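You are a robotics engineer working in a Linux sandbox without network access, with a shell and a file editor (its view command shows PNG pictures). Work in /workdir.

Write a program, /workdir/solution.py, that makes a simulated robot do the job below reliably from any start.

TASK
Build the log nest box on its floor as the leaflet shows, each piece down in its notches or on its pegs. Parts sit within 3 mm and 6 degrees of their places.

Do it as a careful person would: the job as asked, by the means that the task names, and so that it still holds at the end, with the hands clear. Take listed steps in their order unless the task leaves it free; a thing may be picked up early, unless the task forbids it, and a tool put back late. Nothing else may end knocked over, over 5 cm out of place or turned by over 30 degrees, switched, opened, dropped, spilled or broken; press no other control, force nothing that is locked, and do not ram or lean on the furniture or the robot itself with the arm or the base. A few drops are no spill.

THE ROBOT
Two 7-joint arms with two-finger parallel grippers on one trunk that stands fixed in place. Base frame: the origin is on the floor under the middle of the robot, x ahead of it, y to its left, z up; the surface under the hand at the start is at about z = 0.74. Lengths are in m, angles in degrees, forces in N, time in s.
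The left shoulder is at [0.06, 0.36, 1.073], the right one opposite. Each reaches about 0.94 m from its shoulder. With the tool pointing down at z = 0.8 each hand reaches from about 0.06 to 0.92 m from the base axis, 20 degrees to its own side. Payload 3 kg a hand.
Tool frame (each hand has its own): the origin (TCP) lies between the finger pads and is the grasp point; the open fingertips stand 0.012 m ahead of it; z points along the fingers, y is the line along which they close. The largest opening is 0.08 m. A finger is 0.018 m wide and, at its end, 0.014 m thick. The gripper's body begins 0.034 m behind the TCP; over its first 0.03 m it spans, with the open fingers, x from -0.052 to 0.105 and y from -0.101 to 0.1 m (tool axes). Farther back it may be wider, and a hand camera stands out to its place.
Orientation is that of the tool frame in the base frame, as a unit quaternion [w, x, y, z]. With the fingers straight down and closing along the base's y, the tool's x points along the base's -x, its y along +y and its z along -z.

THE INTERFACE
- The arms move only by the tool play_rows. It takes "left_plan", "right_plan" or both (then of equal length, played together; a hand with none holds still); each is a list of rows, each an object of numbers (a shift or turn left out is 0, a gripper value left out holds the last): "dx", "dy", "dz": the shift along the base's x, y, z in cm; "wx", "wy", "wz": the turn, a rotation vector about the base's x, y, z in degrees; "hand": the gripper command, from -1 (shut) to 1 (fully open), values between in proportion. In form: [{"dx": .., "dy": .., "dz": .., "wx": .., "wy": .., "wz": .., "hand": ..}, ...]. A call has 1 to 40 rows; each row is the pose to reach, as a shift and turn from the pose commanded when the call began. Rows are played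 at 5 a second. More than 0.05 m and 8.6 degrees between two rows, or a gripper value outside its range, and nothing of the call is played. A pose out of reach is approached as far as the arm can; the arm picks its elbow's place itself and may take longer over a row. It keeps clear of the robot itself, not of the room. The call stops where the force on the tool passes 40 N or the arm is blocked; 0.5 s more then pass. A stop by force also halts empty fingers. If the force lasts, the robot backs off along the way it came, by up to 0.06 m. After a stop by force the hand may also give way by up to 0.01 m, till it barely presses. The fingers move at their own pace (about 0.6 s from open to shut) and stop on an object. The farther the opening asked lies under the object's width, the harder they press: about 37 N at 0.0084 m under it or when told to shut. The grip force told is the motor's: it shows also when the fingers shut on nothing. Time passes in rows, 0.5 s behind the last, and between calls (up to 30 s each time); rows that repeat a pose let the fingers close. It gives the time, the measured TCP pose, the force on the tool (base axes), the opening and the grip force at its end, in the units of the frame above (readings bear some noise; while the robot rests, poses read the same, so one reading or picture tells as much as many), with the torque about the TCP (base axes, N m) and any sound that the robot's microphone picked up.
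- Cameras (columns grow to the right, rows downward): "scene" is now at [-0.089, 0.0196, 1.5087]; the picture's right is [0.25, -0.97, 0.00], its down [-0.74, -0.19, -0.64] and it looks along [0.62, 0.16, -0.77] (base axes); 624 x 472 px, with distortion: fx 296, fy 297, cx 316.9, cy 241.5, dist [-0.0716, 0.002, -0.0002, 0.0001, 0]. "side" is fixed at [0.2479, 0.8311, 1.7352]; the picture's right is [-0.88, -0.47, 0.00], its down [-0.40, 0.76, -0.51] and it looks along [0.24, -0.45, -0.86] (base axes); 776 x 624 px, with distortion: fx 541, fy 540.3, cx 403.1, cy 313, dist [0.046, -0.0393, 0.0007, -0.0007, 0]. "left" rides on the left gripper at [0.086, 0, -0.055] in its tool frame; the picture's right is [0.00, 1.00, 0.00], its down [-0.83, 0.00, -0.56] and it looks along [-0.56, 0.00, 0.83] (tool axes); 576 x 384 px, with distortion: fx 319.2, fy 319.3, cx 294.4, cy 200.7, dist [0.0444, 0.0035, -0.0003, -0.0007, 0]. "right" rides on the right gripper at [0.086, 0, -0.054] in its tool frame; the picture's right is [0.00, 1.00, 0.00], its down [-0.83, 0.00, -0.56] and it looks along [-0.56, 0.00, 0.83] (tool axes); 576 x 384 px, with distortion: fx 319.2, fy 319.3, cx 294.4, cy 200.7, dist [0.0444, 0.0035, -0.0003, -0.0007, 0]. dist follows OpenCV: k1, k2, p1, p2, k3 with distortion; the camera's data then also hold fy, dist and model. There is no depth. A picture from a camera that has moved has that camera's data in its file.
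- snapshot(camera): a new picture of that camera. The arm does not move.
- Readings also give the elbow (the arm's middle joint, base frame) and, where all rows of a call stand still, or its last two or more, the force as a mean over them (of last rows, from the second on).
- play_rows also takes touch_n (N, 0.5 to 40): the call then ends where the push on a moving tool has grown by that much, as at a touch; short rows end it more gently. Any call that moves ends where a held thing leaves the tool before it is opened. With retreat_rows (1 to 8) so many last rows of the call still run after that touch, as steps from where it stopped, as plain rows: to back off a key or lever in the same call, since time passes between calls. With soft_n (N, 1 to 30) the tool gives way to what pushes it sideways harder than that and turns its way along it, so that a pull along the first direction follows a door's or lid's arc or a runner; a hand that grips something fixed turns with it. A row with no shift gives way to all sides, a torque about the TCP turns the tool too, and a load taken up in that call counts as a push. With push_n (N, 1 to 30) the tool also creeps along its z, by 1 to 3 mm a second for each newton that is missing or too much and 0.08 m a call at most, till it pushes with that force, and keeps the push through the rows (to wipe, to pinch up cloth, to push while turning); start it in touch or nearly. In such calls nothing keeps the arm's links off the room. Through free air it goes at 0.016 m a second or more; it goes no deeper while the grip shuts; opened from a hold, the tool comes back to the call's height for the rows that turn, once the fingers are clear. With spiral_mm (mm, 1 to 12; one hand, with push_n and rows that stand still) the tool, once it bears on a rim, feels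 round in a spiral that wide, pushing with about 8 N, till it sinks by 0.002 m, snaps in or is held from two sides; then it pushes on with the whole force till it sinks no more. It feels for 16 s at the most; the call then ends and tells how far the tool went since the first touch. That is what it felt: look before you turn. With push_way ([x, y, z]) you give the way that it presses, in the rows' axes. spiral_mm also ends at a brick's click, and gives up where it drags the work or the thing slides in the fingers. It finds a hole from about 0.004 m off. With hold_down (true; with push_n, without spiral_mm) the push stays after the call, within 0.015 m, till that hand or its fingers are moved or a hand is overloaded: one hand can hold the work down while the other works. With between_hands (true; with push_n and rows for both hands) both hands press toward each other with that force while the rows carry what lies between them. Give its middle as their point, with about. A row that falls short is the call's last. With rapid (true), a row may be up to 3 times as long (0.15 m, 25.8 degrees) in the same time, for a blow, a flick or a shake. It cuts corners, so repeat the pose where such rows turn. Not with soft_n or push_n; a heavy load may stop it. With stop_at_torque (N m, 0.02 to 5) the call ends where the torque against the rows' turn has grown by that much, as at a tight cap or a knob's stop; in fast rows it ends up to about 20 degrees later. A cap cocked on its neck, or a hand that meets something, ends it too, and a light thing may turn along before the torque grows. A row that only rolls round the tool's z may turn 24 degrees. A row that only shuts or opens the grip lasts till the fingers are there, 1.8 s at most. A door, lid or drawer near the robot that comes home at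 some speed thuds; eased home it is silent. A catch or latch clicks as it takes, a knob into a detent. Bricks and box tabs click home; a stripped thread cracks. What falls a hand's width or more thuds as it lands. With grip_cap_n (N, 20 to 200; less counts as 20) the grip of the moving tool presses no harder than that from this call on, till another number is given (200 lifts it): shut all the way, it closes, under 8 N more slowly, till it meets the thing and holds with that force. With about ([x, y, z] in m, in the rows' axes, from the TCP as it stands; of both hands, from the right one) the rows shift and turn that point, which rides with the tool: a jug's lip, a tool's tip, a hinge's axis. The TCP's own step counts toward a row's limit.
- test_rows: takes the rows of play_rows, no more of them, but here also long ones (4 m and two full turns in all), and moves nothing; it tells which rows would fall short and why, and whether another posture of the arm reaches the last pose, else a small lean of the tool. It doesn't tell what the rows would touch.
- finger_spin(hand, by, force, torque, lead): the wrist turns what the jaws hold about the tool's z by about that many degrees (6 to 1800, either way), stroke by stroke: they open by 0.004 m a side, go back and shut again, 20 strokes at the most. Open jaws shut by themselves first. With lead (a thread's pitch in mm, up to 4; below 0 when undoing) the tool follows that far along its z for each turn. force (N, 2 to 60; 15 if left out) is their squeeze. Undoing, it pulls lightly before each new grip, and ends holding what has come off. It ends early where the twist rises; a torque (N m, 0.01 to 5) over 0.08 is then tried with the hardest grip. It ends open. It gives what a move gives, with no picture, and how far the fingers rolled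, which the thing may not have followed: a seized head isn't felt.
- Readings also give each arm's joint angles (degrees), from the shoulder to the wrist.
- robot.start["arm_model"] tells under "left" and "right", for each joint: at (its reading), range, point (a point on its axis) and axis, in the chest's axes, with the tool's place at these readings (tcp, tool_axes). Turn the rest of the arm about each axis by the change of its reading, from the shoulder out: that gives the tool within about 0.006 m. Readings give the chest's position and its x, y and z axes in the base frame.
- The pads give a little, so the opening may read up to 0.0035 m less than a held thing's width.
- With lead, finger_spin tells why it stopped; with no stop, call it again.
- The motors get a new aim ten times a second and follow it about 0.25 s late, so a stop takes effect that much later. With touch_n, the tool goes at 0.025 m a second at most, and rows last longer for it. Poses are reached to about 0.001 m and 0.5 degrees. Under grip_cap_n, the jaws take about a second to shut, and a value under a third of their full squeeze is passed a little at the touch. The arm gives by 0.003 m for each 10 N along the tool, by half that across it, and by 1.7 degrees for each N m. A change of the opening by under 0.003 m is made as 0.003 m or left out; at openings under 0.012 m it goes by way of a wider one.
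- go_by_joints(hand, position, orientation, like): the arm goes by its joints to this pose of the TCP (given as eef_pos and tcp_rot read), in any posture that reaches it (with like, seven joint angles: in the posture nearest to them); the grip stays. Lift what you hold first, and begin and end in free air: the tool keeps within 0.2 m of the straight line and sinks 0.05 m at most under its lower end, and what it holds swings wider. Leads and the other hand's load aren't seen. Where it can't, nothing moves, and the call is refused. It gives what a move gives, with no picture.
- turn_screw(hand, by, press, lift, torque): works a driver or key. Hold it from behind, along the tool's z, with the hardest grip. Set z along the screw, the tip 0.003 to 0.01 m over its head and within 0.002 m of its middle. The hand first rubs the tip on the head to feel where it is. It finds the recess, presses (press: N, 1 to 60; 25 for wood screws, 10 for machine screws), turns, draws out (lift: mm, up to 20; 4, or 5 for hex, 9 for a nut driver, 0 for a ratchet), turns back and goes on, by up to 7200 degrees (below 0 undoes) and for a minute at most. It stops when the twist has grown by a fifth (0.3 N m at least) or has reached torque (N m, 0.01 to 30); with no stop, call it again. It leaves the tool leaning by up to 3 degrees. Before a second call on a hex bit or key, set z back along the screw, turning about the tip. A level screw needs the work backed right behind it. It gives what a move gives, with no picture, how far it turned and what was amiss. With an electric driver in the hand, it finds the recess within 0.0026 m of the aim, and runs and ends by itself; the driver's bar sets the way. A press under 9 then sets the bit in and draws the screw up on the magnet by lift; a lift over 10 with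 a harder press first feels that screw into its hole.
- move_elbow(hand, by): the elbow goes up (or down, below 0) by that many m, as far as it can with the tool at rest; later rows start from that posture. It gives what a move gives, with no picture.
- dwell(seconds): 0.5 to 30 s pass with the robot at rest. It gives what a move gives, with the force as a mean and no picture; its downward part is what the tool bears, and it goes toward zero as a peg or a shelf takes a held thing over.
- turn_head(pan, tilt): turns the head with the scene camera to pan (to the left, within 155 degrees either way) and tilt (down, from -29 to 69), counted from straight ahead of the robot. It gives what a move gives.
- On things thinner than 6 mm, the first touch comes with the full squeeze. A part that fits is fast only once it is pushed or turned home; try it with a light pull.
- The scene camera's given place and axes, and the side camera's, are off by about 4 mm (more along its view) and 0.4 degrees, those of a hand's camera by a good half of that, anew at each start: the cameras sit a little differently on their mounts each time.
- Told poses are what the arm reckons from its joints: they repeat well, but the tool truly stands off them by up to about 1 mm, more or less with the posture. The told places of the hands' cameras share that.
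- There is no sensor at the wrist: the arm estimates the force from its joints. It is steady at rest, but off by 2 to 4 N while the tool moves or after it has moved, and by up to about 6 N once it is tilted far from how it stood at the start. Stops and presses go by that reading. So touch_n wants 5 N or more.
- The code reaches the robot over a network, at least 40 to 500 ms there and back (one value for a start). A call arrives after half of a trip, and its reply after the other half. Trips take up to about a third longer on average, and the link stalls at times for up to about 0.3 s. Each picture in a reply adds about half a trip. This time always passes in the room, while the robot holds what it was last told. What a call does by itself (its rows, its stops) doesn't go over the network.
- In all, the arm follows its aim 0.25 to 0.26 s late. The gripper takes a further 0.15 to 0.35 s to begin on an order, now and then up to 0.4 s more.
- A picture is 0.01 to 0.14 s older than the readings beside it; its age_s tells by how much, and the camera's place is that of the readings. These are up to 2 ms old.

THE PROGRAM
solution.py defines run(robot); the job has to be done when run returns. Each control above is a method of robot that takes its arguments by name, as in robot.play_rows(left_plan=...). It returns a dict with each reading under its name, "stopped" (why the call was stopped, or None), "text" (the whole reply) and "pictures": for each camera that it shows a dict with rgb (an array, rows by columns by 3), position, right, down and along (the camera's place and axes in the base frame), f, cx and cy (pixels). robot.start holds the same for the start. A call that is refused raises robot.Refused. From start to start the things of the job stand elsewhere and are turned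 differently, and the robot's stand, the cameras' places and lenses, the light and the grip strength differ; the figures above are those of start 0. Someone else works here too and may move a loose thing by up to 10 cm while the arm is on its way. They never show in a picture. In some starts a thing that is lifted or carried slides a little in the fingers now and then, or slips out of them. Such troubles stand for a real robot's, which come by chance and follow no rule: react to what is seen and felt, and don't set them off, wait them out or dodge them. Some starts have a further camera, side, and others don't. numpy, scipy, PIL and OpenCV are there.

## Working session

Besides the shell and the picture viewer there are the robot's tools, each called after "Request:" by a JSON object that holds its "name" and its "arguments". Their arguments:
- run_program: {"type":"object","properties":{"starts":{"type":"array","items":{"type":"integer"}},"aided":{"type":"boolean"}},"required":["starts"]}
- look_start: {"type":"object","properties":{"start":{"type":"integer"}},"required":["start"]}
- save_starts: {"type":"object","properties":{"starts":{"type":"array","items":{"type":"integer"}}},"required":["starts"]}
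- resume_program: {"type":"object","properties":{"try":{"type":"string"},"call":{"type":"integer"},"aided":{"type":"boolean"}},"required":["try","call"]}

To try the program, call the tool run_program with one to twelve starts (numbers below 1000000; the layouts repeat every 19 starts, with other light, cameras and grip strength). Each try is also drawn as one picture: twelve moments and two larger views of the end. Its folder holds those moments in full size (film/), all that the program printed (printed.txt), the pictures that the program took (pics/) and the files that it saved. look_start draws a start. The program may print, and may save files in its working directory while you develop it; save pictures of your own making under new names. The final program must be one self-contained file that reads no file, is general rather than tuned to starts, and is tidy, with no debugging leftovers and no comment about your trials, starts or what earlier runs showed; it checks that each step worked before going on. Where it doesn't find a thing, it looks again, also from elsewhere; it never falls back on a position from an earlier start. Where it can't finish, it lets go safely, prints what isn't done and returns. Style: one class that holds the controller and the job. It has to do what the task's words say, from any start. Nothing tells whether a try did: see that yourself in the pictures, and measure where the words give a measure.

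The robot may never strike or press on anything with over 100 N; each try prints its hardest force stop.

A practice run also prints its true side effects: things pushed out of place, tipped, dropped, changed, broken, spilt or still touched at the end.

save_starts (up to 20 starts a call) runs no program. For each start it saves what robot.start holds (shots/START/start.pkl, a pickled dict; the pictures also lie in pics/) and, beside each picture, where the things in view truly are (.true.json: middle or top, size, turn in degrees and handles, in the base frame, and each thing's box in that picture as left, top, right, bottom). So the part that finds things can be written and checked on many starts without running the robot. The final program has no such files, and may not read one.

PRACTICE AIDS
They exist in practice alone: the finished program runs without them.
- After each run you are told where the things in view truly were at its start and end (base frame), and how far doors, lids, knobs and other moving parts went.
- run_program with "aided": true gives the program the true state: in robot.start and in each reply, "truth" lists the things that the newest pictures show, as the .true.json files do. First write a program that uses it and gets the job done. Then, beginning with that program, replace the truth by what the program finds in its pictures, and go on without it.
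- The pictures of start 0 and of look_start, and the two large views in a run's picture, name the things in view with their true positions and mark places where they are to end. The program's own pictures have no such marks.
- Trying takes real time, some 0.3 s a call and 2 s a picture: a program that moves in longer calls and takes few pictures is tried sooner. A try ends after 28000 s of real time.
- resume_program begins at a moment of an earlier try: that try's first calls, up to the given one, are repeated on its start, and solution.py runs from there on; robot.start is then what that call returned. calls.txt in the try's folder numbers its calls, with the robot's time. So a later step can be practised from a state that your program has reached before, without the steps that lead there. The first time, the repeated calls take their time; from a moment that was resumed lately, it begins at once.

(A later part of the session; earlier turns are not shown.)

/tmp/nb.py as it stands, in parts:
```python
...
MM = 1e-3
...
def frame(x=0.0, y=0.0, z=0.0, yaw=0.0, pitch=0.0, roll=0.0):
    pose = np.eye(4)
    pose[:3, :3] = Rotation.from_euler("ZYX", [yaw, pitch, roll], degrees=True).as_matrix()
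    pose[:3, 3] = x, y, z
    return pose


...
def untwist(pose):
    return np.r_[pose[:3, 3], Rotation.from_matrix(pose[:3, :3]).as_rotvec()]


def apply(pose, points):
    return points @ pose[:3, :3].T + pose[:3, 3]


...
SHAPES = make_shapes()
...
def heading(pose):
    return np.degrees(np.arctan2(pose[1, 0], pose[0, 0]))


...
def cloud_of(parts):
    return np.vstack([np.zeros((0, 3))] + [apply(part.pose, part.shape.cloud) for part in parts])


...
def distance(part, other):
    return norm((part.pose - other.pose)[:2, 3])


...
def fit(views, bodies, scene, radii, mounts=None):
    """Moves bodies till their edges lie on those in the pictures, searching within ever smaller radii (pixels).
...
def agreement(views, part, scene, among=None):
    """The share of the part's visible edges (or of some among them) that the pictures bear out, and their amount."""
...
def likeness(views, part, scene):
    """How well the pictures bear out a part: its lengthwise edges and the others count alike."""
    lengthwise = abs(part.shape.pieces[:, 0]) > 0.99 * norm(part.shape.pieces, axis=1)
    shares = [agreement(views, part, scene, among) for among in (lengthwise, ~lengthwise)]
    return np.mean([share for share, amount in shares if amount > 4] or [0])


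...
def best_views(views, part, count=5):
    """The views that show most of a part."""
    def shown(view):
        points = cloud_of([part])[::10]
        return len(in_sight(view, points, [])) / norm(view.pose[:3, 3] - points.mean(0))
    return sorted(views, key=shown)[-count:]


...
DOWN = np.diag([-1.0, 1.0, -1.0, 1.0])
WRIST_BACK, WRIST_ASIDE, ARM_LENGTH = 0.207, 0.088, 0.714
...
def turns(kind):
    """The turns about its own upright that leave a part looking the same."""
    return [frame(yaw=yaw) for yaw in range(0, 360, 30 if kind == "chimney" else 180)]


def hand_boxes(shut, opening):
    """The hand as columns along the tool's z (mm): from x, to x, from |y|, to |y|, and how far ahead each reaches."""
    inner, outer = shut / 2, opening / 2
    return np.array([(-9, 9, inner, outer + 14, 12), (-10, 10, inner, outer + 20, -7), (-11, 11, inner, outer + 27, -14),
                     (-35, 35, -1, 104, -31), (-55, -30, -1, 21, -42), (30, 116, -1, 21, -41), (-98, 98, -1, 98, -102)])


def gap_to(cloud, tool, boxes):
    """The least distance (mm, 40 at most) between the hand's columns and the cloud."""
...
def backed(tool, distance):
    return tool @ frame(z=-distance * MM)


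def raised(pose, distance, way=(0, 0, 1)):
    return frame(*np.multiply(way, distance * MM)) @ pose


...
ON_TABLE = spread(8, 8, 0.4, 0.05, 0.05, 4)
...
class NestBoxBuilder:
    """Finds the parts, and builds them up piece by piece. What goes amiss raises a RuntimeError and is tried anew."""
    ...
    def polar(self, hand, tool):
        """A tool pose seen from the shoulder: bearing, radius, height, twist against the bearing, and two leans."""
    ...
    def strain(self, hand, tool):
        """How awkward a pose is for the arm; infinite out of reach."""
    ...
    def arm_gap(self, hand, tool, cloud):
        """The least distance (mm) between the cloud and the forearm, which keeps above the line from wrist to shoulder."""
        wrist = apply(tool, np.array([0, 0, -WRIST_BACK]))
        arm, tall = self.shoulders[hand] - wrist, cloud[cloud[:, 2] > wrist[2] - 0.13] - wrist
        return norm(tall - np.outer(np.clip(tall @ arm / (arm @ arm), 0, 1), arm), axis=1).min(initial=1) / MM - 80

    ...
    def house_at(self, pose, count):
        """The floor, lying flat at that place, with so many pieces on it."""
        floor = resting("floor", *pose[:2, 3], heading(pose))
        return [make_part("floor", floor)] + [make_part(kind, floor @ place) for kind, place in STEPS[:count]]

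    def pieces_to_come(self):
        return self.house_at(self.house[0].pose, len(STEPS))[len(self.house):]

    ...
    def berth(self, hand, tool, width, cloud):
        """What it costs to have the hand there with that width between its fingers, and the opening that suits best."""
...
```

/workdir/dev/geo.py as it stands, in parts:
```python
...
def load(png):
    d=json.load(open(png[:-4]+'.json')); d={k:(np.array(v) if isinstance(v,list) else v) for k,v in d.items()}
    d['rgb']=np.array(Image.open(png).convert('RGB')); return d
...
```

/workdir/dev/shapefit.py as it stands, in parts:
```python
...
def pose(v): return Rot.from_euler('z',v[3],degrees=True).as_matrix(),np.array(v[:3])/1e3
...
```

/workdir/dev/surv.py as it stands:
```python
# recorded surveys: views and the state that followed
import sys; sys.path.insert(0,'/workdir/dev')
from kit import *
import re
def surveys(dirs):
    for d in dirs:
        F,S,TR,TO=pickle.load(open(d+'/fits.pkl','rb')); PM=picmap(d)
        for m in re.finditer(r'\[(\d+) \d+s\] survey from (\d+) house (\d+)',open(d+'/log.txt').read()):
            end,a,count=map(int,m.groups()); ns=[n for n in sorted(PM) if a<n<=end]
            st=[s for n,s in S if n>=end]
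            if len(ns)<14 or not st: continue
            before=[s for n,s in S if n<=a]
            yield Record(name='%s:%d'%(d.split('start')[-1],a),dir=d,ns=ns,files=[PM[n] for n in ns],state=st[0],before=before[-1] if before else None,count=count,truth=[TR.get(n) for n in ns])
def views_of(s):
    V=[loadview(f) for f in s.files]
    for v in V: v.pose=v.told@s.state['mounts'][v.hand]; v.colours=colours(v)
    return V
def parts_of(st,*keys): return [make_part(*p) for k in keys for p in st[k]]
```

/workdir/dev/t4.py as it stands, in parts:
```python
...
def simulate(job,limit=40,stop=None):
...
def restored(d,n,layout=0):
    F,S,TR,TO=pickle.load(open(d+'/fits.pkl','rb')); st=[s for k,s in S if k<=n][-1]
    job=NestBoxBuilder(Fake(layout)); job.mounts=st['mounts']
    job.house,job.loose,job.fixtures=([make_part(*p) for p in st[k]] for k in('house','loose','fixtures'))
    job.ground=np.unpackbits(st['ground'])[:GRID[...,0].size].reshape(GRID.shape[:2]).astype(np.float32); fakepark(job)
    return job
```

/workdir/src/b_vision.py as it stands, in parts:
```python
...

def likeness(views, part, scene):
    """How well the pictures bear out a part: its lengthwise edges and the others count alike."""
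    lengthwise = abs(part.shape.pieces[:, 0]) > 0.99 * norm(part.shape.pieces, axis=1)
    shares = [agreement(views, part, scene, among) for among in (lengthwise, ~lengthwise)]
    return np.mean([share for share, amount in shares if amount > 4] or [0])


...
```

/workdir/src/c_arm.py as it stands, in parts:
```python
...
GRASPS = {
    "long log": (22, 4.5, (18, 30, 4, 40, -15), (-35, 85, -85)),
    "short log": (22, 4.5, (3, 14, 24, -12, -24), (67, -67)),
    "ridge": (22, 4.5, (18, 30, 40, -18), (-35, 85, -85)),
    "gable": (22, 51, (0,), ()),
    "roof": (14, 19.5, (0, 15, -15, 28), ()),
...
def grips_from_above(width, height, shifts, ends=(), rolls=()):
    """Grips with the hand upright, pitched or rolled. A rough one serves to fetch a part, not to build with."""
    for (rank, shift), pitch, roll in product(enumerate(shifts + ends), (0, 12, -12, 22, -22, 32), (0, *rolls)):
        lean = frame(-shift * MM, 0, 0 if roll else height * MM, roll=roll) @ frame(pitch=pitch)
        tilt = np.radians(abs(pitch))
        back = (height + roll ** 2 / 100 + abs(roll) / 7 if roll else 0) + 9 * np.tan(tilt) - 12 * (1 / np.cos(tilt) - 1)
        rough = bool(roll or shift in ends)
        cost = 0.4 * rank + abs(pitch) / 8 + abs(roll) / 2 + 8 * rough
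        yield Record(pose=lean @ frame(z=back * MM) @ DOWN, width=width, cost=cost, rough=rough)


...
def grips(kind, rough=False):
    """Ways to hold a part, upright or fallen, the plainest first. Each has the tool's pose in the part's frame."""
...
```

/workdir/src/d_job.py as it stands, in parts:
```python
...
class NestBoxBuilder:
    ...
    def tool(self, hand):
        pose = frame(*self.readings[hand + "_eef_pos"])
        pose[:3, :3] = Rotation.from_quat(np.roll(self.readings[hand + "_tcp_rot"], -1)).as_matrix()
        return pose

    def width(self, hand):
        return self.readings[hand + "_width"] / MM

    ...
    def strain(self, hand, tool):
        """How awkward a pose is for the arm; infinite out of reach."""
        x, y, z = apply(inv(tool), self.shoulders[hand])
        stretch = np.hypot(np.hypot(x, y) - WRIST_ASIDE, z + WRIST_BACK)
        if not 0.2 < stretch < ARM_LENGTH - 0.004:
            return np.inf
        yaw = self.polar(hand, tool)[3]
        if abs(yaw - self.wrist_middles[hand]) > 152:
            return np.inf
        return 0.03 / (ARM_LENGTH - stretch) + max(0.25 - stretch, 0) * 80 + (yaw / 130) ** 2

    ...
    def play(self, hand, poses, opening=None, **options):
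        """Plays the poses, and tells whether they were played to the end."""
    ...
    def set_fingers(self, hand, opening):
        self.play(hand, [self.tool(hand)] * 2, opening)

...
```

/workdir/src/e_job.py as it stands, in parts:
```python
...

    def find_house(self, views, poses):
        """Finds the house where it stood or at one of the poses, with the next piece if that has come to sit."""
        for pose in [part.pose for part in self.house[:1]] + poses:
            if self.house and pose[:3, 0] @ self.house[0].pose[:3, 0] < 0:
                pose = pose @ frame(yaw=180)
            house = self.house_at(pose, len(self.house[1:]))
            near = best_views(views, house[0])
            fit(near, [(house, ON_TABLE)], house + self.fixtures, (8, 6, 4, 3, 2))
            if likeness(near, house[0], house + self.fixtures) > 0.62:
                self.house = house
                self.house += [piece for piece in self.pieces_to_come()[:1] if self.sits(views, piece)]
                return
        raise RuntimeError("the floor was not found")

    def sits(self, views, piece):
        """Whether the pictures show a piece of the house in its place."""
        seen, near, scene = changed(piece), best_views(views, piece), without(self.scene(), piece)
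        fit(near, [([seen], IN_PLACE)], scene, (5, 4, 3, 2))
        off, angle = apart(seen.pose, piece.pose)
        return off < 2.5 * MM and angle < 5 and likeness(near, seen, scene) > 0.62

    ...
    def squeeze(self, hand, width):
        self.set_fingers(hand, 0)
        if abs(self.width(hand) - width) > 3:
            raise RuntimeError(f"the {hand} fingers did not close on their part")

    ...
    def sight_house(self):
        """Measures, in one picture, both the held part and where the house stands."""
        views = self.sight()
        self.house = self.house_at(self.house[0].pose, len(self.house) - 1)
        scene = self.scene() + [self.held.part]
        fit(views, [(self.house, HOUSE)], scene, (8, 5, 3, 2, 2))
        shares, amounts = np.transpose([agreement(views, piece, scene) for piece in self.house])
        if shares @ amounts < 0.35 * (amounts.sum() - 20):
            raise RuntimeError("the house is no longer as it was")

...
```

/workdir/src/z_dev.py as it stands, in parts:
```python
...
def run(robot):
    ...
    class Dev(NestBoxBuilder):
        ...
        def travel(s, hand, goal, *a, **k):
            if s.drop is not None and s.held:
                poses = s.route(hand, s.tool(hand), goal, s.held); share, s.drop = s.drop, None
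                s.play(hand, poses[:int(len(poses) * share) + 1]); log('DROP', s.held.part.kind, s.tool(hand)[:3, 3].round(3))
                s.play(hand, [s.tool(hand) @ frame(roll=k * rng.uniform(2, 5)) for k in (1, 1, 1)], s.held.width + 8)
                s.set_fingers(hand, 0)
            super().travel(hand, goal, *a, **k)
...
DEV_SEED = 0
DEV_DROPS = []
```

```bash
cd /workdir && grep -o "nest box floor[^;]*" alltrue.txt | head -19 | cat -n | cut -c1-120; cat > /tmp/d.py <<'E'
import sys; sys.path.insert(0,'dev')
from t4 import *
job=restored('runs/014_start32',333,13)
piece=job.pieces_to_come()[0]
def stretch(hand,tool):
    x, y, z = apply(inv(tool), job.shoulders[hand]); return np.hypot(np.hypot(x, y) - WRIST_ASIDE, z + WRIST_BACK)
cloud=cloud_of(job.house+job.fixtures)
for sh in (0,-28,28):
  for p in (-60,-45,-32,-22,-12,0,12,22,32,45,60):
    T=piece.pose@frame(sh*MM,0,19.5*MM,pitch=p)@DOWN
    print(sh,p,[ '%.3f'%stretch('left',raised(T,d,piece.pose[:3,2])) for d in(0,15,22,45,70)],'%.3f'%stretch('left',raised(raised(T,15,piece.pose[:3,2]),50,(-.5,0,.87))),'%.2f'%T[2,2])
print(job.robot.start['arm_model']['left']['range'])
E
python3 /tmp/d.py
```

```text
     1	nest box floor [0.543, 0.223, 0.755] [0.21, 0.17, 0.031] -179.0 0 [0.74, 0.771] {}
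     2	nest box floor [0.532, 0.249, 0.755] [0.21, 0.17, 0.031] -4.0 0 [0.74, 0.771] {}
     3	nest box floor [0.573, 0.088, 0.755] [0.21, 0.17, 0.031] -6.0 0 [0.74, 0.771] {}
     4	nest box floor [0.585, 0.262, 0.755] [0.21, 0.17, 0.031] 175.0 0 [0.74, 0.771] {}
     5	nest box floor [0.431, 0.179, 0.755] [0.21, 0.17, 0.031] -173.0 0 [0.74, 0.771] {}
     6	nest box floor [0.54, 0.119, 0.755] [0.21, 0.17, 0.031] 169.0 0 [0.74, 0.771] {}
     7	nest box floor [0.531, 0.176, 0.755] [0.21, 0.17, 0.031] -175.0 0 [0.74, 0.771] {}
     8	nest box floor [0.404, 0.238, 0.755] [0.21, 0.17, 0.031] 91.0 0 [0.74, 0.771] {}
     9	nest box floor [0.597, 0.28, 0.755] [0.21, 0.17, 0.031] -174.0 0 [0.74, 0.771] {}
    10	nest box floor [0.5, 0.134, 0.755] [0.21, 0.17, 0.031] -169.0 0 [0.74, 0.771] {}
    11	nest box floor [0.579, 0.116, 0.755] [0.21, 0.17, 0.031] 177.0 0 [0.74, 0.771] {}
    12	nest box floor [0.423, 0.147, 0.755] [0.21, 0.17, 0.031] 92.0 0 [0.74, 0.771] {}
    13	nest box floor [0.474, 0.168, 0.755] [0.21, 0.17, 0.031] -179.0 0 [0.74, 0.771] {}
    14	nest box floor [0.622, 0.187, 0.755] [0.21, 0.17, 0.031] -90.0 0 [0.74, 0.771] {}
    15	nest box floor [0.352, 0.156, 0.755] [0.21, 0.17, 0.031] 77.0 0 [0.74, 0.771] {}
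    16	nest box floor [0.506, 0.141, 0.755] [0.21, 0.17, 0.031] 162.0 0 [0.74, 0.771] {}
    17	nest box floor [0.517, 0.168, 0.755] [0.21, 0.17, 0.031] 174.0 0 [0.74, 0.771] {}
    18	nest box floor [0.571, 0.121, 0.755] [0.21, 0.17, 0.031] -173.0 0 [0.74, 0.771] {}
    19	nest box floor [0.568, 0.19, 0.755] [0.21, 0.17, 0.031] 168.0 0 [0.74, 0.771] {}
0 -60 ['0.717', '0.724', '0.727', '0.738', '0.751'] 0.700 -0.39
0 -45 ['0.724', '0.732', '0.736', '0.748', '0.763'] 0.710 -0.56
0 -32 ['0.725', '0.734', '0.738', '0.751', '0.767'] 0.713 -0.67
0 -22 ['0.722', '0.731', '0.735', '0.750', '0.766'] 0.711 -0.73
0 -12 ['0.716', '0.726', '0.730', '0.745', '0.762'] 0.705 -0.77
0 0 ['0.706', '0.715', '0.720', '0.735', '0.752'] 0.695 -0.79
0 12 ['0.692', '0.701', '0.706', '0.721', '0.738'] 0.680 -0.77
0 22 ['0.678', '0.687', '0.692', '0.707', '0.723'] 0.665 -0.73
0 32 ['0.663', '0.672', '0.676', '0.690', '0.706'] 0.648 -0.67
0 45 ['0.641', '0.650', '0.654', '0.667', '0.683'] 0.624 -0.56
0 60 ['0.616', '0.624', '0.627', '0.640', '0.654'] 0.595 -0.39
-28 -60 ['0.731', '0.738', '0.741', '0.752', '0.765'] 0.715 -0.39
-28 -45 ['0.737', '0.745', '0.749', '0.761', '0.775'] 0.723 -0.56
-28 -32 ['0.736', '0.745', '0.749', '0.762', '0.778'] 0.724 -0.67
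-28 -22 ['0.732', '0.741', '0.745', '0.759', '0.775'] 0.721 -0.73
-28 -12 ['0.725', '0.734', '0.738', '0.753', '0.769'] 0.714 -0.77
-28 0 ['0.712', '0.722', '0.726', '0.741', '0.758'] 0.701 -0.79
-28 12 ['0.696', '0.706', '0.710', '0.725', '0.742'] 0.684 -0.77
-28 22 ['0.681', '0.690', '0.695', '0.710', '0.726'] 0.668 -0.73
-28 32 ['0.665', '0.674', '0.678', '0.692', '0.708'] 0.650 -0.67
-28 45 ['0.642', '0.650', '0.654', '0.668', '0.683'] 0.624 -0.56
-28 60 ['0.615', '0.623', '0.627', '0.639', '0.653'] 0.594 -0.39
28 -60 ['0.703', '0.710', '0.713', '0.725', '0.737'] 0.686 -0.39
28 -45 ['0.712', '0.720', '0.724', '0.737', '0.751'] 0.698 -0.56
28 -32 ['0.714', '0.723', '0.727', '0.741', '0.757'] 0.702 -0.67
28 -22 ['0.713', '0.722', '0.727', '0.741', '0.758'] 0.702 -0.73
28 -12 ['0.709', '0.718', '0.723', '0.738', '0.755'] 0.698 -0.77
28 0 ['0.700', '0.710', '0.715', '0.730', '0.747'] 0.689 -0.79
28 12 ['0.688', '0.698', '0.702', '0.717', '0.734'] 0.676 -0.77
28 22 ['0.676', '0.685', '0.690', '0.705', '0.721'] 0.663 -0.73
28 32 ['0.662', '0.671', '0.675', '0.690', '0.706'] 0.647 -0.67
28 45 ['0.642', '0.650', '0.654', '0.668', '0.683'] 0.624 -0.56
28 60 ['0.618', '0.625', '0.629', '0.641', '0.655'] 0.597 -0.39
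[[-164.0, 164.0], [-99.0, 99.0], [-164.0, 164.0], [6.0, 174.0], [-164.0, 164.0], [-33.0, 179.0], [-209.0, 119.0]]
```

```bash
cd /workdir && for s in 26 30 33; do echo "#### $s"; grep -E "PRINT|survey|fallen|STOP|TEST|UNWIND|low elbow|fetch|shove|hand_over" runs/014_start$s/log.txt | grep -v "changed by as much" | cut -c1-220; done; sed -n '/^\[11[0-9] /p' runs/014_start26/log.txt | cut -c1-250
```

```text
#### 26
[39 89s] survey from 0 house 0 {'gable': 2, 'roof': 2, 'short log': 6, 'ridge': 1, 'long log': 8, 'chimney': 1} [0.85 0.86 0.87 0.87] 21s
[55 132s] UNWIND left [-20.5, -21.1, -19.6, 135.9, -5.9, 80.2, 5.9]
[116 262s] PRINT Step 6: the left fingers did not close on their part.
[147 305s] survey from 118 house 5 {'gable': 2, 'roof': 2, 'long log': 5, 'short log': 4, 'ridge': 1, 'chimney': 1} [0.86 0.87 0.87 0.89] 19s
[264 576s] == step 14 fetch left long log [0.683 0.45 ] -> [0.576 0.404] cost 13.6 open 38 grip [-85.    0.    4.5   0.    0.    0. ] 2s
[278 608s] UNWIND left [-20.5, -21.1, -19.6, 136.0, -5.8, 79.9, 5.7]
[327 705s] STOP right stopped in row 8 (right hand): the held thing left the tool; the commanded pose is now the measured one [0.625, -0.0599, 0.8451] [-1.9, -1.1, -0.6] 0.0 {}
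[327 705s] PRINT Step 17: the ridge left the fingers.
[359 751s] survey from 329 house 16 {'roof': 2, 'ridge': 1, 'chimney': 1} [0.86 0.88 0.9  0.91] 11s
[390 829s] UNWIND left [-20.7, -20.9, -19.4, 135.7, -6.0, 80.2, 6.1]
[419 887s] PRINT The nest box is built.
#### 30
[39 101s] survey from 0 house 0 {'roof': 2, 'gable': 2, 'long log': 8, 'short log': 6, 'ridge': 1, 'chimney': 1} [0.78 0.81 0.82 0.82] 22s
[83 217s] UNWIND left [-20.4, -21.0, -19.8, 135.8, -5.8, 80.3, 5.9]
[171 438s] UNWIND left [-20.5, -21.2, -19.6, 135.9, -6.0, 80.0, 6.2]
[246 630s] UNWIND left [-20.5, -20.9, -19.7, 135.6, -5.8, 80.3, 6.0]
[335 848s] UNWIND left [-21.6, -20.9, -18.7, 135.8, -5.6, 80.1, 5.5]
[335 848s] PRINT The nest box is built.
#### 33
[39 82s] survey from 0 house 0 {'gable': 2, 'roof': 2, 'long log': 8, 'short log': 6, 'ridge': 1, 'chimney': 1} [0.84 0.87 0.87 0.88] 21s
[286 588s] UNWIND right [-20.4, -21.0, -19.8, 135.7, -5.9, 80.1, 6.0]
[317 660s] UNWIND left [-20.3, -21.1, -19.8, 136.0, -6.0, 79.9, 6.0]
[332 691s] PRINT The nest box is built.
[111 246s]    fit floor [-0.4 -0.1  0.1  0.   0.   0.1] like 0.69 agr 0.80 amt 779 
[111 246s]    fit long log [-1.4  0.3  3.5 -0.1  1.1  0.3] like 0.81 agr 0.82 amt 286 rolled 0.65
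[112 246s] == step 6 build_in left long log [0.484 0.506] -> [0.357 0.235] cost 9.1 open 38 grip [-17.7   0.    6.1   0.   12.    0. ] 2s
[114 255s]    fit long log [ 0.2  0.5 -0.1  0.   0.   0.1] like 0.87 agr 0.90 amt 285 rolled 0.65
[116 262s] PRINT Step 6: the left fingers did not close on their part.
```

```bash
cd /workdir && cat dev/sumlog.py | head -30; echo; cat runs/014_start*/log.txt | grep "search" | awk '{print $4, $NF}' | sort | awk '{k=$1; a[k]=a[k]" "$2} END{for(k in a) print k, a[k]}' | cut -c1-200; echo; grep -h "lower short" runs/014_start*/log.txt | awk '{print $5}' | sort -n | tr '\n' ' '; echo; grep -h "rolled" runs/014_start*/log.txt | awk '{for(i=1;i<=NF;i++){if($i=="like")l=$(i+1); if($i=="rolled")r=$(i+1)}; printf "%.2f/%.2f\n", l-r, l}' | sort -n | head -20 | tr '\n' ' '
```

```text
import sys,re
import numpy as np
def f(m): return '['+' '.join('%.1f'%float(x) for x in m.group(1).split())+']'
out=[]
for l in open(sys.argv[1]+'/log.txt'):
    l=re.sub(r'\[([-\d\. e]+)\]',f,l.rstrip()); n=re.match(r'\[(\d+) ',l)
    l=re.sub(r'^\[\d+ \d+s\] +','',l)
    if l.startswith('=='): print(' | '.join(out)); out=['%s:'%n.group(1)+re.sub(r'== step |build | log|open |cost |grip .*','',l)]
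    else: out.append(re.sub(r'fit |like |amt |lower |long |short (?=log)| log','',l).replace('floor','F'))
print(' | '.join(out))

ridge  0.72 0.73 0.75 0.76 0.80 0.83 0.83 0.84
gable  0.69 0.75 0.76 0.78 0.79 0.79 0.79 0.79 0.80 0.81 0.82 0.83 0.83 0.84 0.86 0.90
short  0.62 0.64 0.64 0.65 0.65 0.66 0.67 0.67 0.67 0.67 0.68 0.68 0.69 0.69 0.70 0.70 0.71 0.71 0.72 0.72 0.72 0.73 0.73 0.74 0.74 0.74 0.74 0.74 0.74 0.75 0.75 0.76 0.76 0.76 0.77 0.77 0.78 0.79 0.7
long  0.55 0.61 0.61 0.61 0.61 0.62 0.63 0.63 0.63 0.63 0.63 0.63 0.64 0.64 0.64 0.64 0.65 0.65 0.65 0.65 0.67 0.68 0.68 0.68 0.69 0.69 0.69 0.69 0.70 0.70 0.70 0.70 0.70 0.70 0.71 0.71 0.71 0.71 0.71
roof  0.41 0.88 0.91 0.91 0.91 0.92 0.94 0.94 0.94 0.94 0.95 0.95 0.96 0.96 0.96 0.96 0.97 0.98 0.98

-0.60 -0.48 -0.16 -0.13 -0.05 -0.03 -0.01 0.05 0.09 0.20 0.20 0.22 0.23 0.23 0.29 0.30 0.31 0.32 0.32 0.35 0.38 0.41 0.43 0.43 0.45 0.45 0.47 0.51 0.52 0.55 0.57 0.65 0.67 0.67 0.68 0.68 0.69 0.69 0.75 0.75 0.75 0.78 0.79 0.80 0.81 0.84 0.88 0.88 0.91 0.96 0.97 0.97 0.99 0.99 1.06 1.06 1.13 1.14 1.21 1.22 1.24 1.25 1.25 1.32 1.34 1.41 1.42 1.43 1.45 1.47 1.49 1.49 1.52 1.52 1.57 1.61 1.63 1.64 1.82 1.82 1.86 2.10 2.10 2.28 2.50 2.72 5.48 
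0.10/0.72 0.13/0.72 0.13/0.74 0.14/0.74 0.14/0.77 0.14/0.77 0.14/0.78 0.14/0.78 0.15/0.70 0.15/0.72 0.15/0.73 0.15/0.74 0.15/0.75 0.15/0.77 0.16/0.73 0.16/0.75 0.16/0.76 0.16/0.77 0.16/0.79 0.16/0.81 
```

```bash
cd /workdir && cat > /tmp/d.py <<'E'
import sys; sys.path.insert(0,'dev')
from kit import *
F,S,TR,TO=pickle.load(open('runs/014_start26/fits.pkl','rb'))
for n in range(112,120):
    if n in TO: print(n,TO[n])
print(str(TR[114])[:600])
def near(n,c):
    return [(t['name'][:10],np.round(t['middle'],3).tolist(),t.get('turn')) for t in TR[n] if np.hypot(t['middle'][0]-c[0],t['middle'][1]-c[1])<.13] if isinstance(TR[n],list) else TR[n]
for n in sorted(TR):
    if 105<n<135:
        try: print(n,near(n,(.484,.506)))
        except Exception as e: print(e); break
E
python3 /tmp/d.py | cut -c1-700
```

```text
113 ('left', [0.484, 0.5071, 0.8447], [0.075, 0.725, -0.681, 0.079], 0.0382, [0.6, -1.6, 0.8], [-13.4, 10.7, -7.1, 143.5, 25.3, 32.2, 50.9])
115 ('left', [0.4842, 0.4882, 0.7578], [0.073, 0.725, -0.681, 0.075], 0.0382, [-0.1, -1.3, 1.1], [-15.2, 24.6, -0.8, 141.2, 35.9, 20.7, 43.2])
116 ('left', [0.4842, 0.4882, 0.7578], [0.073, 0.725, -0.681, 0.075], 0.0, [-0.1, -1.3, 1.1], [-15.2, 24.6, -0.8, 141.2, 35.9, 20.7, 43.2])
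117 ('left', [0.4842, 0.4882, 0.7578], [0.073, 0.725, -0.681, 0.075], 0.038, [-0.1, -1.3, 1.2], [-15.2, 24.6, -0.8, 141.2, 35.9, 20.7, 43.2])
118 ('left', [0.4827, 0.5067, 0.8457], [0.072, 0.725, -0.681, 0.075], 0.038, [-2.8, -0.2, 0.1], [-12.5, 10.3, -7.9, 144.0, 24.7, 31.9, 51.6])
119 ('left', [0.3425, 0.6137, 1.0799], [-0.128, -0.355, 0.925, -0.05], 0.0795, [1.6, 0.4, 0.2], [-21.3, -21.1, -18.8, 136.0, -5.7, 79.9, 5.7])
[{'name': 'nest box floor', 'centre': [0.404, 0.238, 0.755], 'size': [0.21, 0.17, 0.031], 'yaw': 91.0, 'tilt': 0, 'foot_top_z': [0.74, 0.771]}, {'name': 'long notched log', 'centre': [0.262, 0.513, 0.751], 'size': [0.188, 0.022, 0.022], 'yaw': -91.0, 'tilt': 0, 'foot_top_z': [0.74, 0.762]}, {'name': 'long notched log', 'centre': [0.321, 0.486, 0.751], 'size': [0.188, 0.022, 0.022], 'yaw': -91.0, 'tilt': 0, 'foot_top_z': [0.74, 0.762]}, {'name': 'short notched log', 'centre': [0.263, 0.102, 0.751], 'size': [0.152, 0.022, 0.022], 'yaw': 102.0, 'tilt': 0, 'foot_top_z': [0.74, 0.762]}, {'name': 's
'middle'
```

```bash
cd /workdir && cat > dev/moved.py <<'E'
# which things changed place between two pictures without the hand having been there
from kit import *
for d in sys.argv[1:]:
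    F,S,TR,TO=pickle.load(open(d+'/fits.pkl','rb')); last={}
    for n in sorted(TR):
        for k,t in enumerate(TR[n]):
            if t['name'] in('nest box floor','holed gable'):
                c=np.array(t['centre']); o=last.get(t['name'])
                if o is not None and norm(c-o)>.004 and c[2]<.78 and o[2]<.78: print(d,n,t['name'],o,c)
                last[t['name']]=c
E
python3 dev/moved.py runs/010* runs/011* runs/014*; cat > /tmp/d.py <<'E'
import sys; sys.path.insert(0,'dev')
from kit import *
F,S,TR,TO=pickle.load(open('runs/014_start26/fits.pkl','rb'))
for n in (114,123,125,147):
    if n in TR: print(n,[(t['name'][:5],t['centre'],t['yaw']) for t in TR[n] if np.hypot(t['centre'][0]-.484,t['centre'][1]-.506)<.16])
print(sorted(TR)[30:50])
E
python3 /tmp/d.py
```

```text
114 [('long ', [0.368, 0.477, 0.751], -92.0), ('long ', [0.483, 0.507, 0.751], -86.0)]
147 [('long ', [0.368, 0.477, 0.751], -92.0), ('long ', [0.433, 0.517, 0.751], -84.0)]
[86, 91, 93, 97, 100, 105, 107, 111, 114, 120, 122, 124, 126, 128, 130, 132, 135, 137, 139, 141]Traceback (most recent call last):
  File "/workdir/dev/moved.py", line 4, in <module>
    F,S,TR,TO=pickle.load(open(d+'/fits.pkl','rb')); last={}
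                          ~~~~^^^^^^^^^^^^^^^^^^^^
FileNotFoundError: [Errno 2] No such file or directory: 'runs/011_start11/fits.pkl'
```

```bash
cd /workdir && cat > dev/t15.py <<'E'
from surv import *
rng=np.random.default_rng(0)
def pooled(views,parts,scene):
    s,a=np.transpose([agreement(views,p,scene) for p in parts]); return s@a/a.sum()
seen=set()
for s in surveys(sorted(glob.glob('runs/014*')+glob.glob('runs/010*'))):
    key=(s.dir,s.count)
    if key in seen and '014_start32' not in s.dir: continue
    seen.add(key)
    V=views_of(s); H=parts_of(s.state,'house'); X=parts_of(s.state,'fixtures'); job=NestBoxBuilder.__new__(NestBoxBuilder); out=[]
    for k in range(5):
        a=rng.uniform(0,6.3); d=0 if k==0 else rng.uniform(.015,.06)
        house=job.house_at(H[0].pose@frame(d*np.cos(a),d*np.sin(a),0,0 if k<3 else rng.uniform(-20,20)),len(H)-1); near=best_views(V,house[0])
        fit(near,[(house,ON_TABLE)],house+X,(8,6,4,3,2))
        out.append('%4.1f L%.2f P%.2f'%(distance(house[0],H[0])*1e3,likeness(near,house[0],house+X),pooled(near,house,house+X)))
    print(s.name,len(H)-1,' | '.join(out),flush=True)
E
timeout 570 python3 dev/t15.py
```

```text
1:0 0  0.0 L0.81 P0.80 | 15.0 L0.40 P0.47 | 50.1 L0.37 P0.35 | 38.8 L0.15 P0.15 | 57.8 L0.18 P0.17
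1:82 3  0.0 L0.79 P0.79 |  8.1 L0.53 P0.52 | 25.1 L0.43 P0.43 | 37.1 L0.25 P0.26 | 14.8 L0.28 P0.30
1:133 4  0.0 L0.78 P0.80 | 42.5 L0.27 P0.31 | 61.7 L0.21 P0.22 | 44.8 L0.28 P0.28 | 31.3 L0.30 P0.29
2:0 0  0.1 L0.79 P0.77 | 26.2 L0.48 P0.46 | 49.1 L0.36 P0.33 | 28.2 L0.33 P0.34 | 40.5 L0.21 P0.22
2:85 3  0.0 L0.75 P0.75 | 25.9 L0.24 P0.23 | 17.8 L0.22 P0.21 | 48.7 L0.18 P0.19 | 14.6 L0.26 P0.27
3:0 0  0.1 L0.79 P0.80 | 51.1 L0.23 P0.23 | 15.2 L0.46 P0.52 | 19.1 L0.24 P0.24 | 27.6 L0.28 P0.30
3:61 1  0.0 L0.82 P0.82 | 24.8 L0.29 P0.30 | 36.0 L0.26 P0.28 | 30.9 L0.25 P0.25 | 27.1 L0.49 P0.50
3:127 3  0.0 L0.80 P0.82 | 29.7 L0.29 P0.28 | 38.3 L0.44 P0.41 | 46.5 L0.23 P0.23 | 47.1 L0.24 P0.25
4:0 0  0.4 L0.88 P0.88 | 56.6 L0.32 P0.38 | 23.6 L0.41 P0.40 | 59.3 L0.14 P0.15 | 57.7 L0.17 P0.17
5:0 0  0.4 L0.80 P0.80 | 25.5 L0.42 P0.41 | 57.9 L0.20 P0.21 | 40.3 L0.37 P0.44 | 15.8 L0.24 P0.25
6:0 0  0.4 L0.78 P0.74 | 48.5 L0.21 P0.22 | 48.3 L0.37 P0.32 | 58.2 L0.14 P0.14 | 16.9 L0.23 P0.23
6:173 8  0.0 L0.81 P0.79 | 39.1 L0.44 P0.37 | 23.4 L0.48 P0.45 | 22.5 L0.28 P0.25 | 38.6 L0.49 P0.45
7:0 0  0.1 L0.84 P0.84 | 24.9 L0.25 P0.26 | 55.0 L0.15 P0.15 | 57.0 L0.13 P0.12 | 39.6 L0.18 P0.18
7:61 1  0.0 L0.84 P0.83 | 57.9 L0.20 P0.18 | 52.6 L0.27 P0.22 | 51.4 L0.19 P0.19 | 14.4 L0.27 P0.30
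7:169 5  0.0 L0.79 P0.80 | 55.1 L0.28 P0.22 | 52.1 L0.33 P0.24 | 29.0 L0.28 P0.26 | 55.1 L0.23 P0.23
7:443 18  0.0 L0.70 P0.74 | 53.6 L0.12 P0.20 | 40.2 L0.25 P0.24 | 58.4 L0.12 P0.19 | 54.2 L0.17 P0.19
8:0 0  0.1 L0.85 P0.86 | 50.7 L0.28 P0.29 | 53.1 L0.35 P0.41 | 21.2 L0.48 P0.55 | 15.1 L0.51 P0.57
8:61 1  0.0 L0.87 P0.86 | 40.0 L0.20 P0.21 | 38.0 L0.23 P0.24 | 17.4 L0.26 P0.28 | 13.8 L0.29 P0.30
8:207 8  0.0 L0.78 P0.75 | 26.8 L0.30 P0.34 | 46.7 L0.24 P0.28 | 38.1 L0.30 P0.28 | 23.3 L0.46 P0.42
26:0 0  0.3 L0.85 P0.84 | 32.5 L0.21 P0.23 | 52.6 L0.20 P0.20 | 32.9 L0.16 P0.16 | 54.3 L0.19 P0.18
26:118 5  0.0 L0.85 P0.84 | 16.4 L0.31 P0.29 | 54.5 L0.24 P0.23 | 35.3 L0.22 P0.26 | 29.7 L0.27 P0.28
26:329 16  0.0 L0.75 P0.73 | 51.5 L0.35 P0.28 | 38.0 L0.24 P0.26 | 48.1 L0.28 P0.23 | 23.7 L0.29 P0.27
30:0 0  0.2 L0.82 P0.82 | 50.2 L0.36 P0.32 | 39.1 L0.23 P0.25 | 17.0 L0.23 P0.23 | 27.6 L0.20 P0.20
32:0 0  0.1 L0.79 P0.78 | 28.0 L0.44 P0.40 | 24.9 L0.32 P0.33 | 46.2 L0.14 P0.14 | 48.5 L0.16 P0.17
32:358 17  0.1 L0.60 P0.71 | 39.1 L0.25 P0.23 | 34.0 L0.32 P0.30 | 48.8 L0.29 P0.22 | 46.9 L0.22 P0.25
32:387 17  0.2 L0.58 P0.71 | 32.4 L0.25 P0.24 | 55.9 L0.22 P0.25 | 47.5 L0.19 P0.18 | 52.2 L0.21 P0.17
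32:417 17  0.1 L0.62 P0.70 | 41.6 L0.30 P0.23 | 30.8 L0.31 P0.28 | 35.7 L0.33 P0.26 | 40.2 L0.23 P0.22
32:447 17  0.1 L0.61 P0.70 | 49.7 L0.24 P0.22 | 38.6 L0.28 P0.28 | 43.4 L0.32 P0.24 | 37.9 L0.27 P0.22
32:477 17  0.2 L0.60 P0.70 | 24.0 L0.25 P0.28 | 46.7 L0.18 P0.20 | 40.2 L0.22 P0.22 | 26.7 L0.32 P0.25
32:508 17  0.3 L0.58 P0.70 | 36.3 L0.24 P0.22 | 20.1 L0.28 P0.25 | 29.3 L0.31 P0.25 | 31.3 L0.27 P0.25
32:538 17  0.3 L0.59 P0.71 | 35.6 L0.21 P0.25 | 21.8 L0.32 P0.39 | 50.4 L0.28 P0.20 | 41.0 L0.19 P0.23
32:569 17  0.2 L0.60 P0.69 | 46.1 L0.29 P0.23 | 18.8 L0.25 P0.24 | 41.0 L0.26 P0.25 | 54.7 L0.22 P0.21
32:599 17  0.0 L0.63 P0.69 | 23.5 L0.32 P0.30 | 48.7 L0.12 P0.24 | 28.8 L0.30 P0.25 | 41.1 L0.28 P0.20
33:0 0  0.2 L0.90 P0.89 | 15.5 L0.29 P0.26 | 25.7 L0.31 P0.30 | 23.0 L0.49 P0.45 | 19.0 L0.25 P0.26
```

```bash
cd /workdir && python3 - <<'E'
def sub(p,*pairs):
    s=open(p).read()
    for a,b in pairs:
        assert s.count(a)==1,(p,a,s.count(a)); s=s.replace(a,b)
    open(p,'w').write(s)
sub('src/b_vision.py',('''def likeness(views, part, scene):''','''def joint_agreement(views, parts, scene):
    """The same share for several parts together; it tends to a half where little of them shows."""
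    shares, amounts = np.transpose([agreement(views, part, scene) for part in parts])
    return (shares @ amounts + 8) / (amounts.sum() + 17)


def likeness(views, part, scene):'''))
s=open('src/e_job.py').read()
old=s[s.index("    def find_house("):s.index("    def sits(")]
sub('src/e_job.py',(old,'''    def find_house(self, views, poses):
        """Finds the house where it stood or at one of the poses, with the next piece if that has come to sit."""
        options = []
        for pose in [part.pose for part in self.house[:1]] + poses:
            if self.house and pose[:3, 0] @ self.house[0].pose[:3, 0] < 0:
                pose = pose @ frame(yaw=180)
            house = self.house_at(pose, len(self.house[1:]))
            near = best_views(views, house[0])
            fit(near, [(house, ON_TABLE)], house + self.fixtures, (8, 6, 4, 3, 2))
            options.append((joint_agreement(near, house, house + self.fixtures), house))
        score, house = max(options, key=lambda option: option[0], default=(0, None))
        if score < 0.5:
            raise RuntimeError("the floor was not found")
        self.house = house
        self.house += [piece for piece in self.pieces_to_come()[:1] if self.sits(views, piece)]

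'''),
('''        shares, amounts = np.transpose([agreement(views, piece, scene) for piece in self.house])
        if shares @ amounts < 0.35 * (amounts.sum() - 20):
''','''        if joint_agreement(views, self.house, scene) < 0.35:
'''),
('''        self.set_fingers(hand, 0)
        if abs(self.width(hand) - width) > 3:
''','''        if not self.set_fingers(hand, 0) or abs(self.width(hand) - width) > 3:
'''))
sub('src/d_job.py',('''        self.play(hand, [self.tool(hand)] * 2, opening)''','''        return self.play(hand, [self.tool(hand)] * 2, opening)'''))
sub('src/c_arm.py',('(0, 12, -12, 22, -22, 32), (0, *rolls)','(0, 12, -12, 22, -22, 32, 42), (0, *rolls)'))
E
cat > /tmp/d.py <<'E'
import sys; sys.path.insert(0,'dev')
from t4 import *
for k in SHAPES:
    if k in GRASPS: print(k,len(grips(k)),len(grips(k,True)))
job=restored('runs/014_start32',307,13)
print(simulate(job))
E
python3 /tmp/d.py
```

```text
long log 58 2520
short log 60 2292
ridge 40 2156
gable 14 30
roof 54 54
chimney 22 78
['FETCH(0.72,0.43) l roof c3.4 o30', 'FETCH(0.67,0.60) l roof c2.1 o30', 'FETCH(0.62,0.60) l roof c1.7 o30', 'FETCH(0.60,0.60) l roof c1.6 o30', 'FETCH(0.58,0.60) l roof c1.6 o30', 'FETCH(0.58,0.60) l roof c1.6 o30', 'FETCH(0.58,0.60) l roof c1.6 o30', 'FETCH(0.58,0.60) l roof c1.6 o30', 'FETCH(0.58,0.60) l roof c1.6 o30', 'FETCH(0.58,0.60) l roof c1.6 o30', 'FETCH(0.58,0.60) l roof c1.6 o30', 'FETCH(0.58,0.60) l roof c1.6 o30', 'FETCH(0.58,0.60) l roof c1.6 o30', 'FETCH(0.58,0.60) l roof c1.6 o30', 'FETCH(0.58,0.60) l roof c1.6 o30', 'FETCH(0.58,0.60) l roof c1.6 o30', 'FETCH(0.58,0.60) l roof c1.6 o30', 'FETCH(0.58,0.60) l roof c1.6 o30', 'FETCH(0.58,0.60) l roof c1.6 o30', 'FETCH(0.58,0.60) l roof c1.6 o30', 'FETCH(0.58,0.60) l roof c1.6 o30', 'FETCH(0.58,0.60) l roof c1.6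 o30', 'FETCH(0.58,0.60) l roof c1.6 o30', 'FETCH(0.58,0.60) l roof c1.6 o30', 'FETCH(0.58,0.60) l roof c1.6 o30', 'FETCH(0.58,0.60) l roof c1.6 o30', 'FETCH(0.58,0.60) l roof c1.6 o30', 'FETCH(0.58,0.60) l roof c1.6 o30', 'FETCH(0.58,0.60) l roof c1.6 o30', 'FETCH(0.58,0.60) l roof c1.6 o30', 'FETCH(0.58,0.60) l roof c1.6 o30', 'FETCH(0.58,0.60) l roof c1.6 o30', 'FETCH(0.58,0.60) l roof c1.6 o30', 'FETCH(0.58,0.60) l roof c1.6 o30', 'FETCH(0.58,0.60) l roof c1.6 o30', 'FETCH(0.58,0.60) l roof c1.6 o30', 'FETCH(0.58,0.60) l roof c1.6 o30', 'FETCH(0.58,0.60) l roof c1.6 o30', 'FETCH(0.58,0.60) l roof c1.6 o30', 'FETCH(0.58,0.60) l roof c1.6 o30']
```

```bash
cd /workdir && cat > /tmp/d.py <<'E'
import sys; sys.path.insert(0,'dev')
from t4 import *
job=restored('runs/014_start32',307,13)
piece=job.pieces_to_come()[0]; cloud=cloud_of(job.house+job.fixtures)
def stretch(hand,tool):
    x, y, z = apply(inv(tool), job.shoulders[hand]); return np.hypot(np.hypot(x, y) - WRIST_ASIDE, z + WRIST_BACK)
print(job.wrist_middles)
for g in grips('roof'):
    for t in turns('roof'):
        T=piece.pose@t@g.pose; st=[job.strain(g.hand,p) for p in (T,backed(T,90))]
        if stretch(g.hand,backed(T,90))<.725: print(g.hand,(untwist(g.pose@DOWN)*[1e3,1e3,1e3,57,57,57]).round(),heading(t).round(),np.round(st,1),'%.3f'%stretch(g.hand,backed(T,90)),job.polar(g.hand,T).round(1),'armgap %.0f'%job.arm_gap(g.hand,T,cloud),'gap %.1f'%gap_to(cloud,T,hand_boxes(14,20)),job.berth(g.hand,T,14,cloud))
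E
python3 /tmp/d.py; cat exp/reach.py | head -40
```

```text
{'left': np.float64(-45.0), 'right': np.float64(45.0)}
left [ 2.  0. 22.  0. 32.  0.] 0.0 [inf inf] 0.712 [-15.3   0.7   0.9 116.5  39.8  27. ] armgap 50 gap 16.0 (inf, None)
left [-13.   0.  22.   0.  32.   0.] 0.0 [inf inf] 0.712 [-16.6   0.7   0.9 117.8  39.8  27. ] armgap 47 gap 15.4 (inf, None)
left [17.  0. 22.  0. 32.  0.] 0.0 [inf inf] 0.713 [-14.1   0.6   0.9 115.2  39.8  27. ] armgap 53 gap 14.5 (inf, None)
left [-26.   0.  22.   0.  32.   0.] 0.0 [inf inf] 0.712 [-17.7   0.7   0.9 118.9  39.8  27. ] armgap 46 gap 17.1 (inf, None)
left [ 3.  0. 22.  0. 42.  0.] 0.0 [inf inf] 0.691 [-15.3   0.7   0.9 120.2  41.1  35.2] armgap 44 gap 5.9 (inf, None)
left [-12.   0.  22.   0.  42.   0.] 0.0 [inf inf] 0.689 [-16.5   0.7   0.9 121.5  41.1  35.2] armgap 39 gap 8.4 (inf, None)
left [18.  0. 22.  0. 42.  0.] 0.0 [inf inf] 0.692 [-14.    0.6   0.9 118.9  41.1  35.2] armgap 50 gap 7.3 (inf, None)


def run(robot):
    import re
    job = NestBoxBuilder(robot); L = open('log.txt', 'w')
    for h in HANDS: job.park(h)
    print(job.readings['left_joint angles'], job.readings['right_joint angles'], file=L)
    floors = {0: [(0.404, 0.238, 91)], 1: [(0.352, 0.156, 77)], 2: [(0.622, 0.187, 90)], 3: [(0.423, 0.147, 92)]}
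    import pickle
    key = {0.4976: 0}.get(robot.start['left_eef_pos'][0])
    for k, x in KEYS.items():
        if abs(robot.start['left_eef_pos'][0] - x) < 1e-4: key = k
    for fx, fy, yaw in floors[key]:
        job.house = job.house_at(frame(fx, fy, 0, yaw), 17)
        for step in (17, 18):
            goal = job.house[0].pose @ STEPS[step][1]
            for hand in HANDS:
                for t, turn in enumerate(turns('roof')):
                    out = []
                    for pitch in (-32, -22, -12, 0, 12, 22, 32):
                        put = goal @ turn @ frame(0, 0, .0195) @ frame(pitch=pitch) @ DOWN
                        over = goal @ frame(z=.07) @ inv(goal) @ put
                        poses = job.route(hand, job.tool(hand), over)
                        st = job.strain(hand, put)
                        if poses is None: out.append('%d:noroute' % pitch); continue
                        r = robot.test_rows(**job.rows(hand, poses[::4] + [over, put]))
                        msg = [v for q, v in r.items() if 'fall short' in q]
                        m = 'OK' if not msg else re.sub(r'\(1 is at the shoulder\)|the arm would meet the |row \d+(, \d+)*|of the arm reaches the last pose|degrees|short by', '', msg[0])
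                        out.append('%d: s%.1f %s' % (pitch, st, m))
                    print((fx, fy, yaw), 'roof at', goal[:2, 3].round(2), hand, 'yaw %d' % job.polar(hand, goal @ turn @ DOWN)[3], file=L)
                    print('   ' + '\n   '.join(out), file=L, flush=True)
```

```bash
cd /workdir && cat > dev/ed.py <<'E'
def sub(p,*pairs):
    s=open(p).read()
    for a,b in pairs:
        assert s.count(a)==1,(p,a,s.count(a)); s=s.replace(a,b)
    open(p,'w').write(s)
def between(p,a,b):
    s=open(p).read(); i=s.index(a); return s[i:s.index(b,i+1)]
E
python3 - <<'E'
import sys; sys.path.insert(0,'dev')
from ed import *
sub('src/d_job.py',('''        yaw = self.polar(hand, tool)[3]
        if abs(yaw - self.wrist_middles[hand]) > 152:
''','''        yaw, *lean = self.polar(hand, tool)[3:]
        if abs(yaw - self.wrist_middles[hand]) > 152 + norm(lean) / 3:
'''))
E
cat > /tmp/d.py <<'E'
import sys; sys.path.insert(0,'dev')
from t4 import *
job=restored('runs/014_start32',307,13)
print(simulate(job,8))
E
python3 /tmp/d.py
```

```text
['FETCH(0.58,0.40) l roof c3.4 o30', 'l roof c13.7 o30 r0p42', 'l roof c6.6 o30', 'r chimn c8.4 o36 r0p-12']
```

```bash
cd /workdir && grep -H "left the tool" runs/*/log.txt | sed 's/the commanded pose is now the measured one//; s/the held thing left the tool;//' | cut -c1-170; for f in runs/010*/log.txt; do grep -H "PRINT" $f | cut -c1-140 | head -8; done
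```

```text
runs/010_start1/log.txt:[133 286s] STOP left stopped in row 4 (left hand):   [0.7227, 0.5185, 0.852] [-1.3, 0.6, -0.1] 0.0 {}
runs/010_start3/log.txt:[125 294s] STOP left stopped in row 6 (left hand):   [0.6623, 0.043, 0.8094] [-1.3, -0.9, -0.1] 0.0 {}
runs/010_start6/log.txt:[171 347s] STOP left stopped in row 8 (left hand):   [0.4828, 0.4052, 0.8458] [0.0, -0.8, 0.5] 0.0 {}
runs/010_start7/log.txt:[61 123s] STOP left stopped in row 7 (left hand):   [0.4597, 0.3116, 0.8457] [2.2, -1.7, 0.3] 0.0 {}
runs/010_start7/log.txt:[153 306s] STOP left stopped in row 8 (left hand):   [0.3658, 0.4603, 0.8448] [0.0, -0.8, -0.7] 0.0 {}
runs/010_start7/log.txt:[441 828s] STOP left stopped in row 6 (left hand):   [0.4579, 0.5977, 0.7793] [0.3, -1.9, 1.5] 0.0 {}
runs/010_start7/log.txt:[857 1233s] STOP left stopped in row 6 (left hand):   [0.4568, 0.4761, 0.8253] [-1.4, -2.0, 1.0] 0.0 {}
runs/010_start7/log.txt:[1146 1527s] STOP left stopped in row 7 (left hand):   [0.4558, 0.4751, 0.8483] [0.3, -0.1, -1.8] 0.0 {}
runs/010_start7/log.txt:[1509 1885s] STOP left stopped in row 7 (left hand):   [0.4549, 0.4751, 0.8438] [0.3, -1.3, -1.9] 0.0 {}
runs/014_start26/log.txt:[327 705s] STOP right stopped in row 8 (right hand):   [0.625, -0.0599, 0.8451] [-1.9, -1.1, -0.6] 0.0 {}
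runs/010_start1/log.txt:[133 286s] PRINT Step 5: the long log left the fingers.
runs/010_start1/log.txt:[291 609s] PRINT Step 13: the left hand did not get where it should.
runs/010_start1/log.txt:[305 630s] PRINT Step 13: the left hand did not get where it should.
runs/010_start1/log.txt:[319 652s] PRINT Step 13: the left hand did not get where it should.
runs/010_start1/log.txt:[333 672s] PRINT Step 13: the left hand did not get where it should.
runs/010_start2/log.txt:[120 264s] PRINT Step 4: the fingers did not close on the short log.
runs/010_start2/log.txt:[243 530s] PRINT Step 9: the long log does not go down.
runs/010_start3/log.txt:[59 147s] PRINT Step 2: the fingers did not close on the long log.
runs/010_start3/log.txt:[125 294s] PRINT Step 4: the short log left the fingers.
runs/010_start6/log.txt:[171 347s] PRINT Step 9: the long log left the fingers.
runs/010_start6/log.txt:[207 414s] PRINT Step 9: the fingers met something beside the long log.
runs/010_start6/log.txt:[243 485s] PRINT Step 9: the fingers met something beside the long log.
runs/010_start6/log.txt:[279 556s] PRINT Step 9: the fingers met something beside the long log.
runs/010_start7/log.txt:[61 123s] PRINT Step 2: the long log left the fingers.
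runs/010_start7/log.txt:[153 306s] PRINT Step 6: the long log left the fingers.
runs/010_start7/log.txt:[169 328s] PRINT Step 6: the left hand did not get where it should.
runs/010_start7/log.txt:[441 828s] PRINT Step 19: the roof left the fingers.
runs/010_start7/log.txt:[857 1233s] PRINT Step 19: the roof left the fingers.
runs/010_start7/log.txt:[1146 1527s] PRINT Step 19: the roof left the fingers.
runs/010_start7/log.txt:[1509 1885s] PRINT Step 19: the roof left the fingers.
runs/010_start8/log.txt:[59 130s] PRINT Step 2: the fingers did not close on the long log.
runs/010_start8/log.txt:[206 408s] PRINT Step 9: the long log does not go down.
runs/010_start8/log.txt:[241 479s] PRINT Step 9: the fingers met something beside the long log.
runs/010_start8/log.txt:[256 505s] PRINT Step 9: the left hand did not get where it should.
runs/010_start8/log.txt:[270 526s] PRINT Step 9: the left hand did not get where it should.
```

```bash
cd /workdir && python3 - <<'E'
import sys; sys.path.insert(0,'dev')
from ed import *
sub('src/z_dev.py',('''                s.play(hand, [s.tool(hand) @ frame(roll=k * rng.uniform(2, 5)) for k in (1, 1, 1)], s.held.width + 8)
''','''                a = rng.uniform(3, 7) * rng.choice([-1, 1]); s.play(hand, [s.tool(hand) @ frame(roll=k * a) for k in (1, 2, 3, 4)])
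                s.set_fingers(hand, s.held.width + 10)
'''),('poses[:int(len(poses) * share) + 1]','[s.tool(hand)] + poses[:int(len(poses) * share)]'),
('DEV_DROPS = []','DEV_DROPS = [([1, 2, 3, 4, 5, 6, 7, 8, 17], (0, 0)), ([15, 16], (0, 0)), ([18, 19, 20, 20], (0, 0))]'))
E
cat src/?_*.py > solution.py
```

```text
(no output)
```

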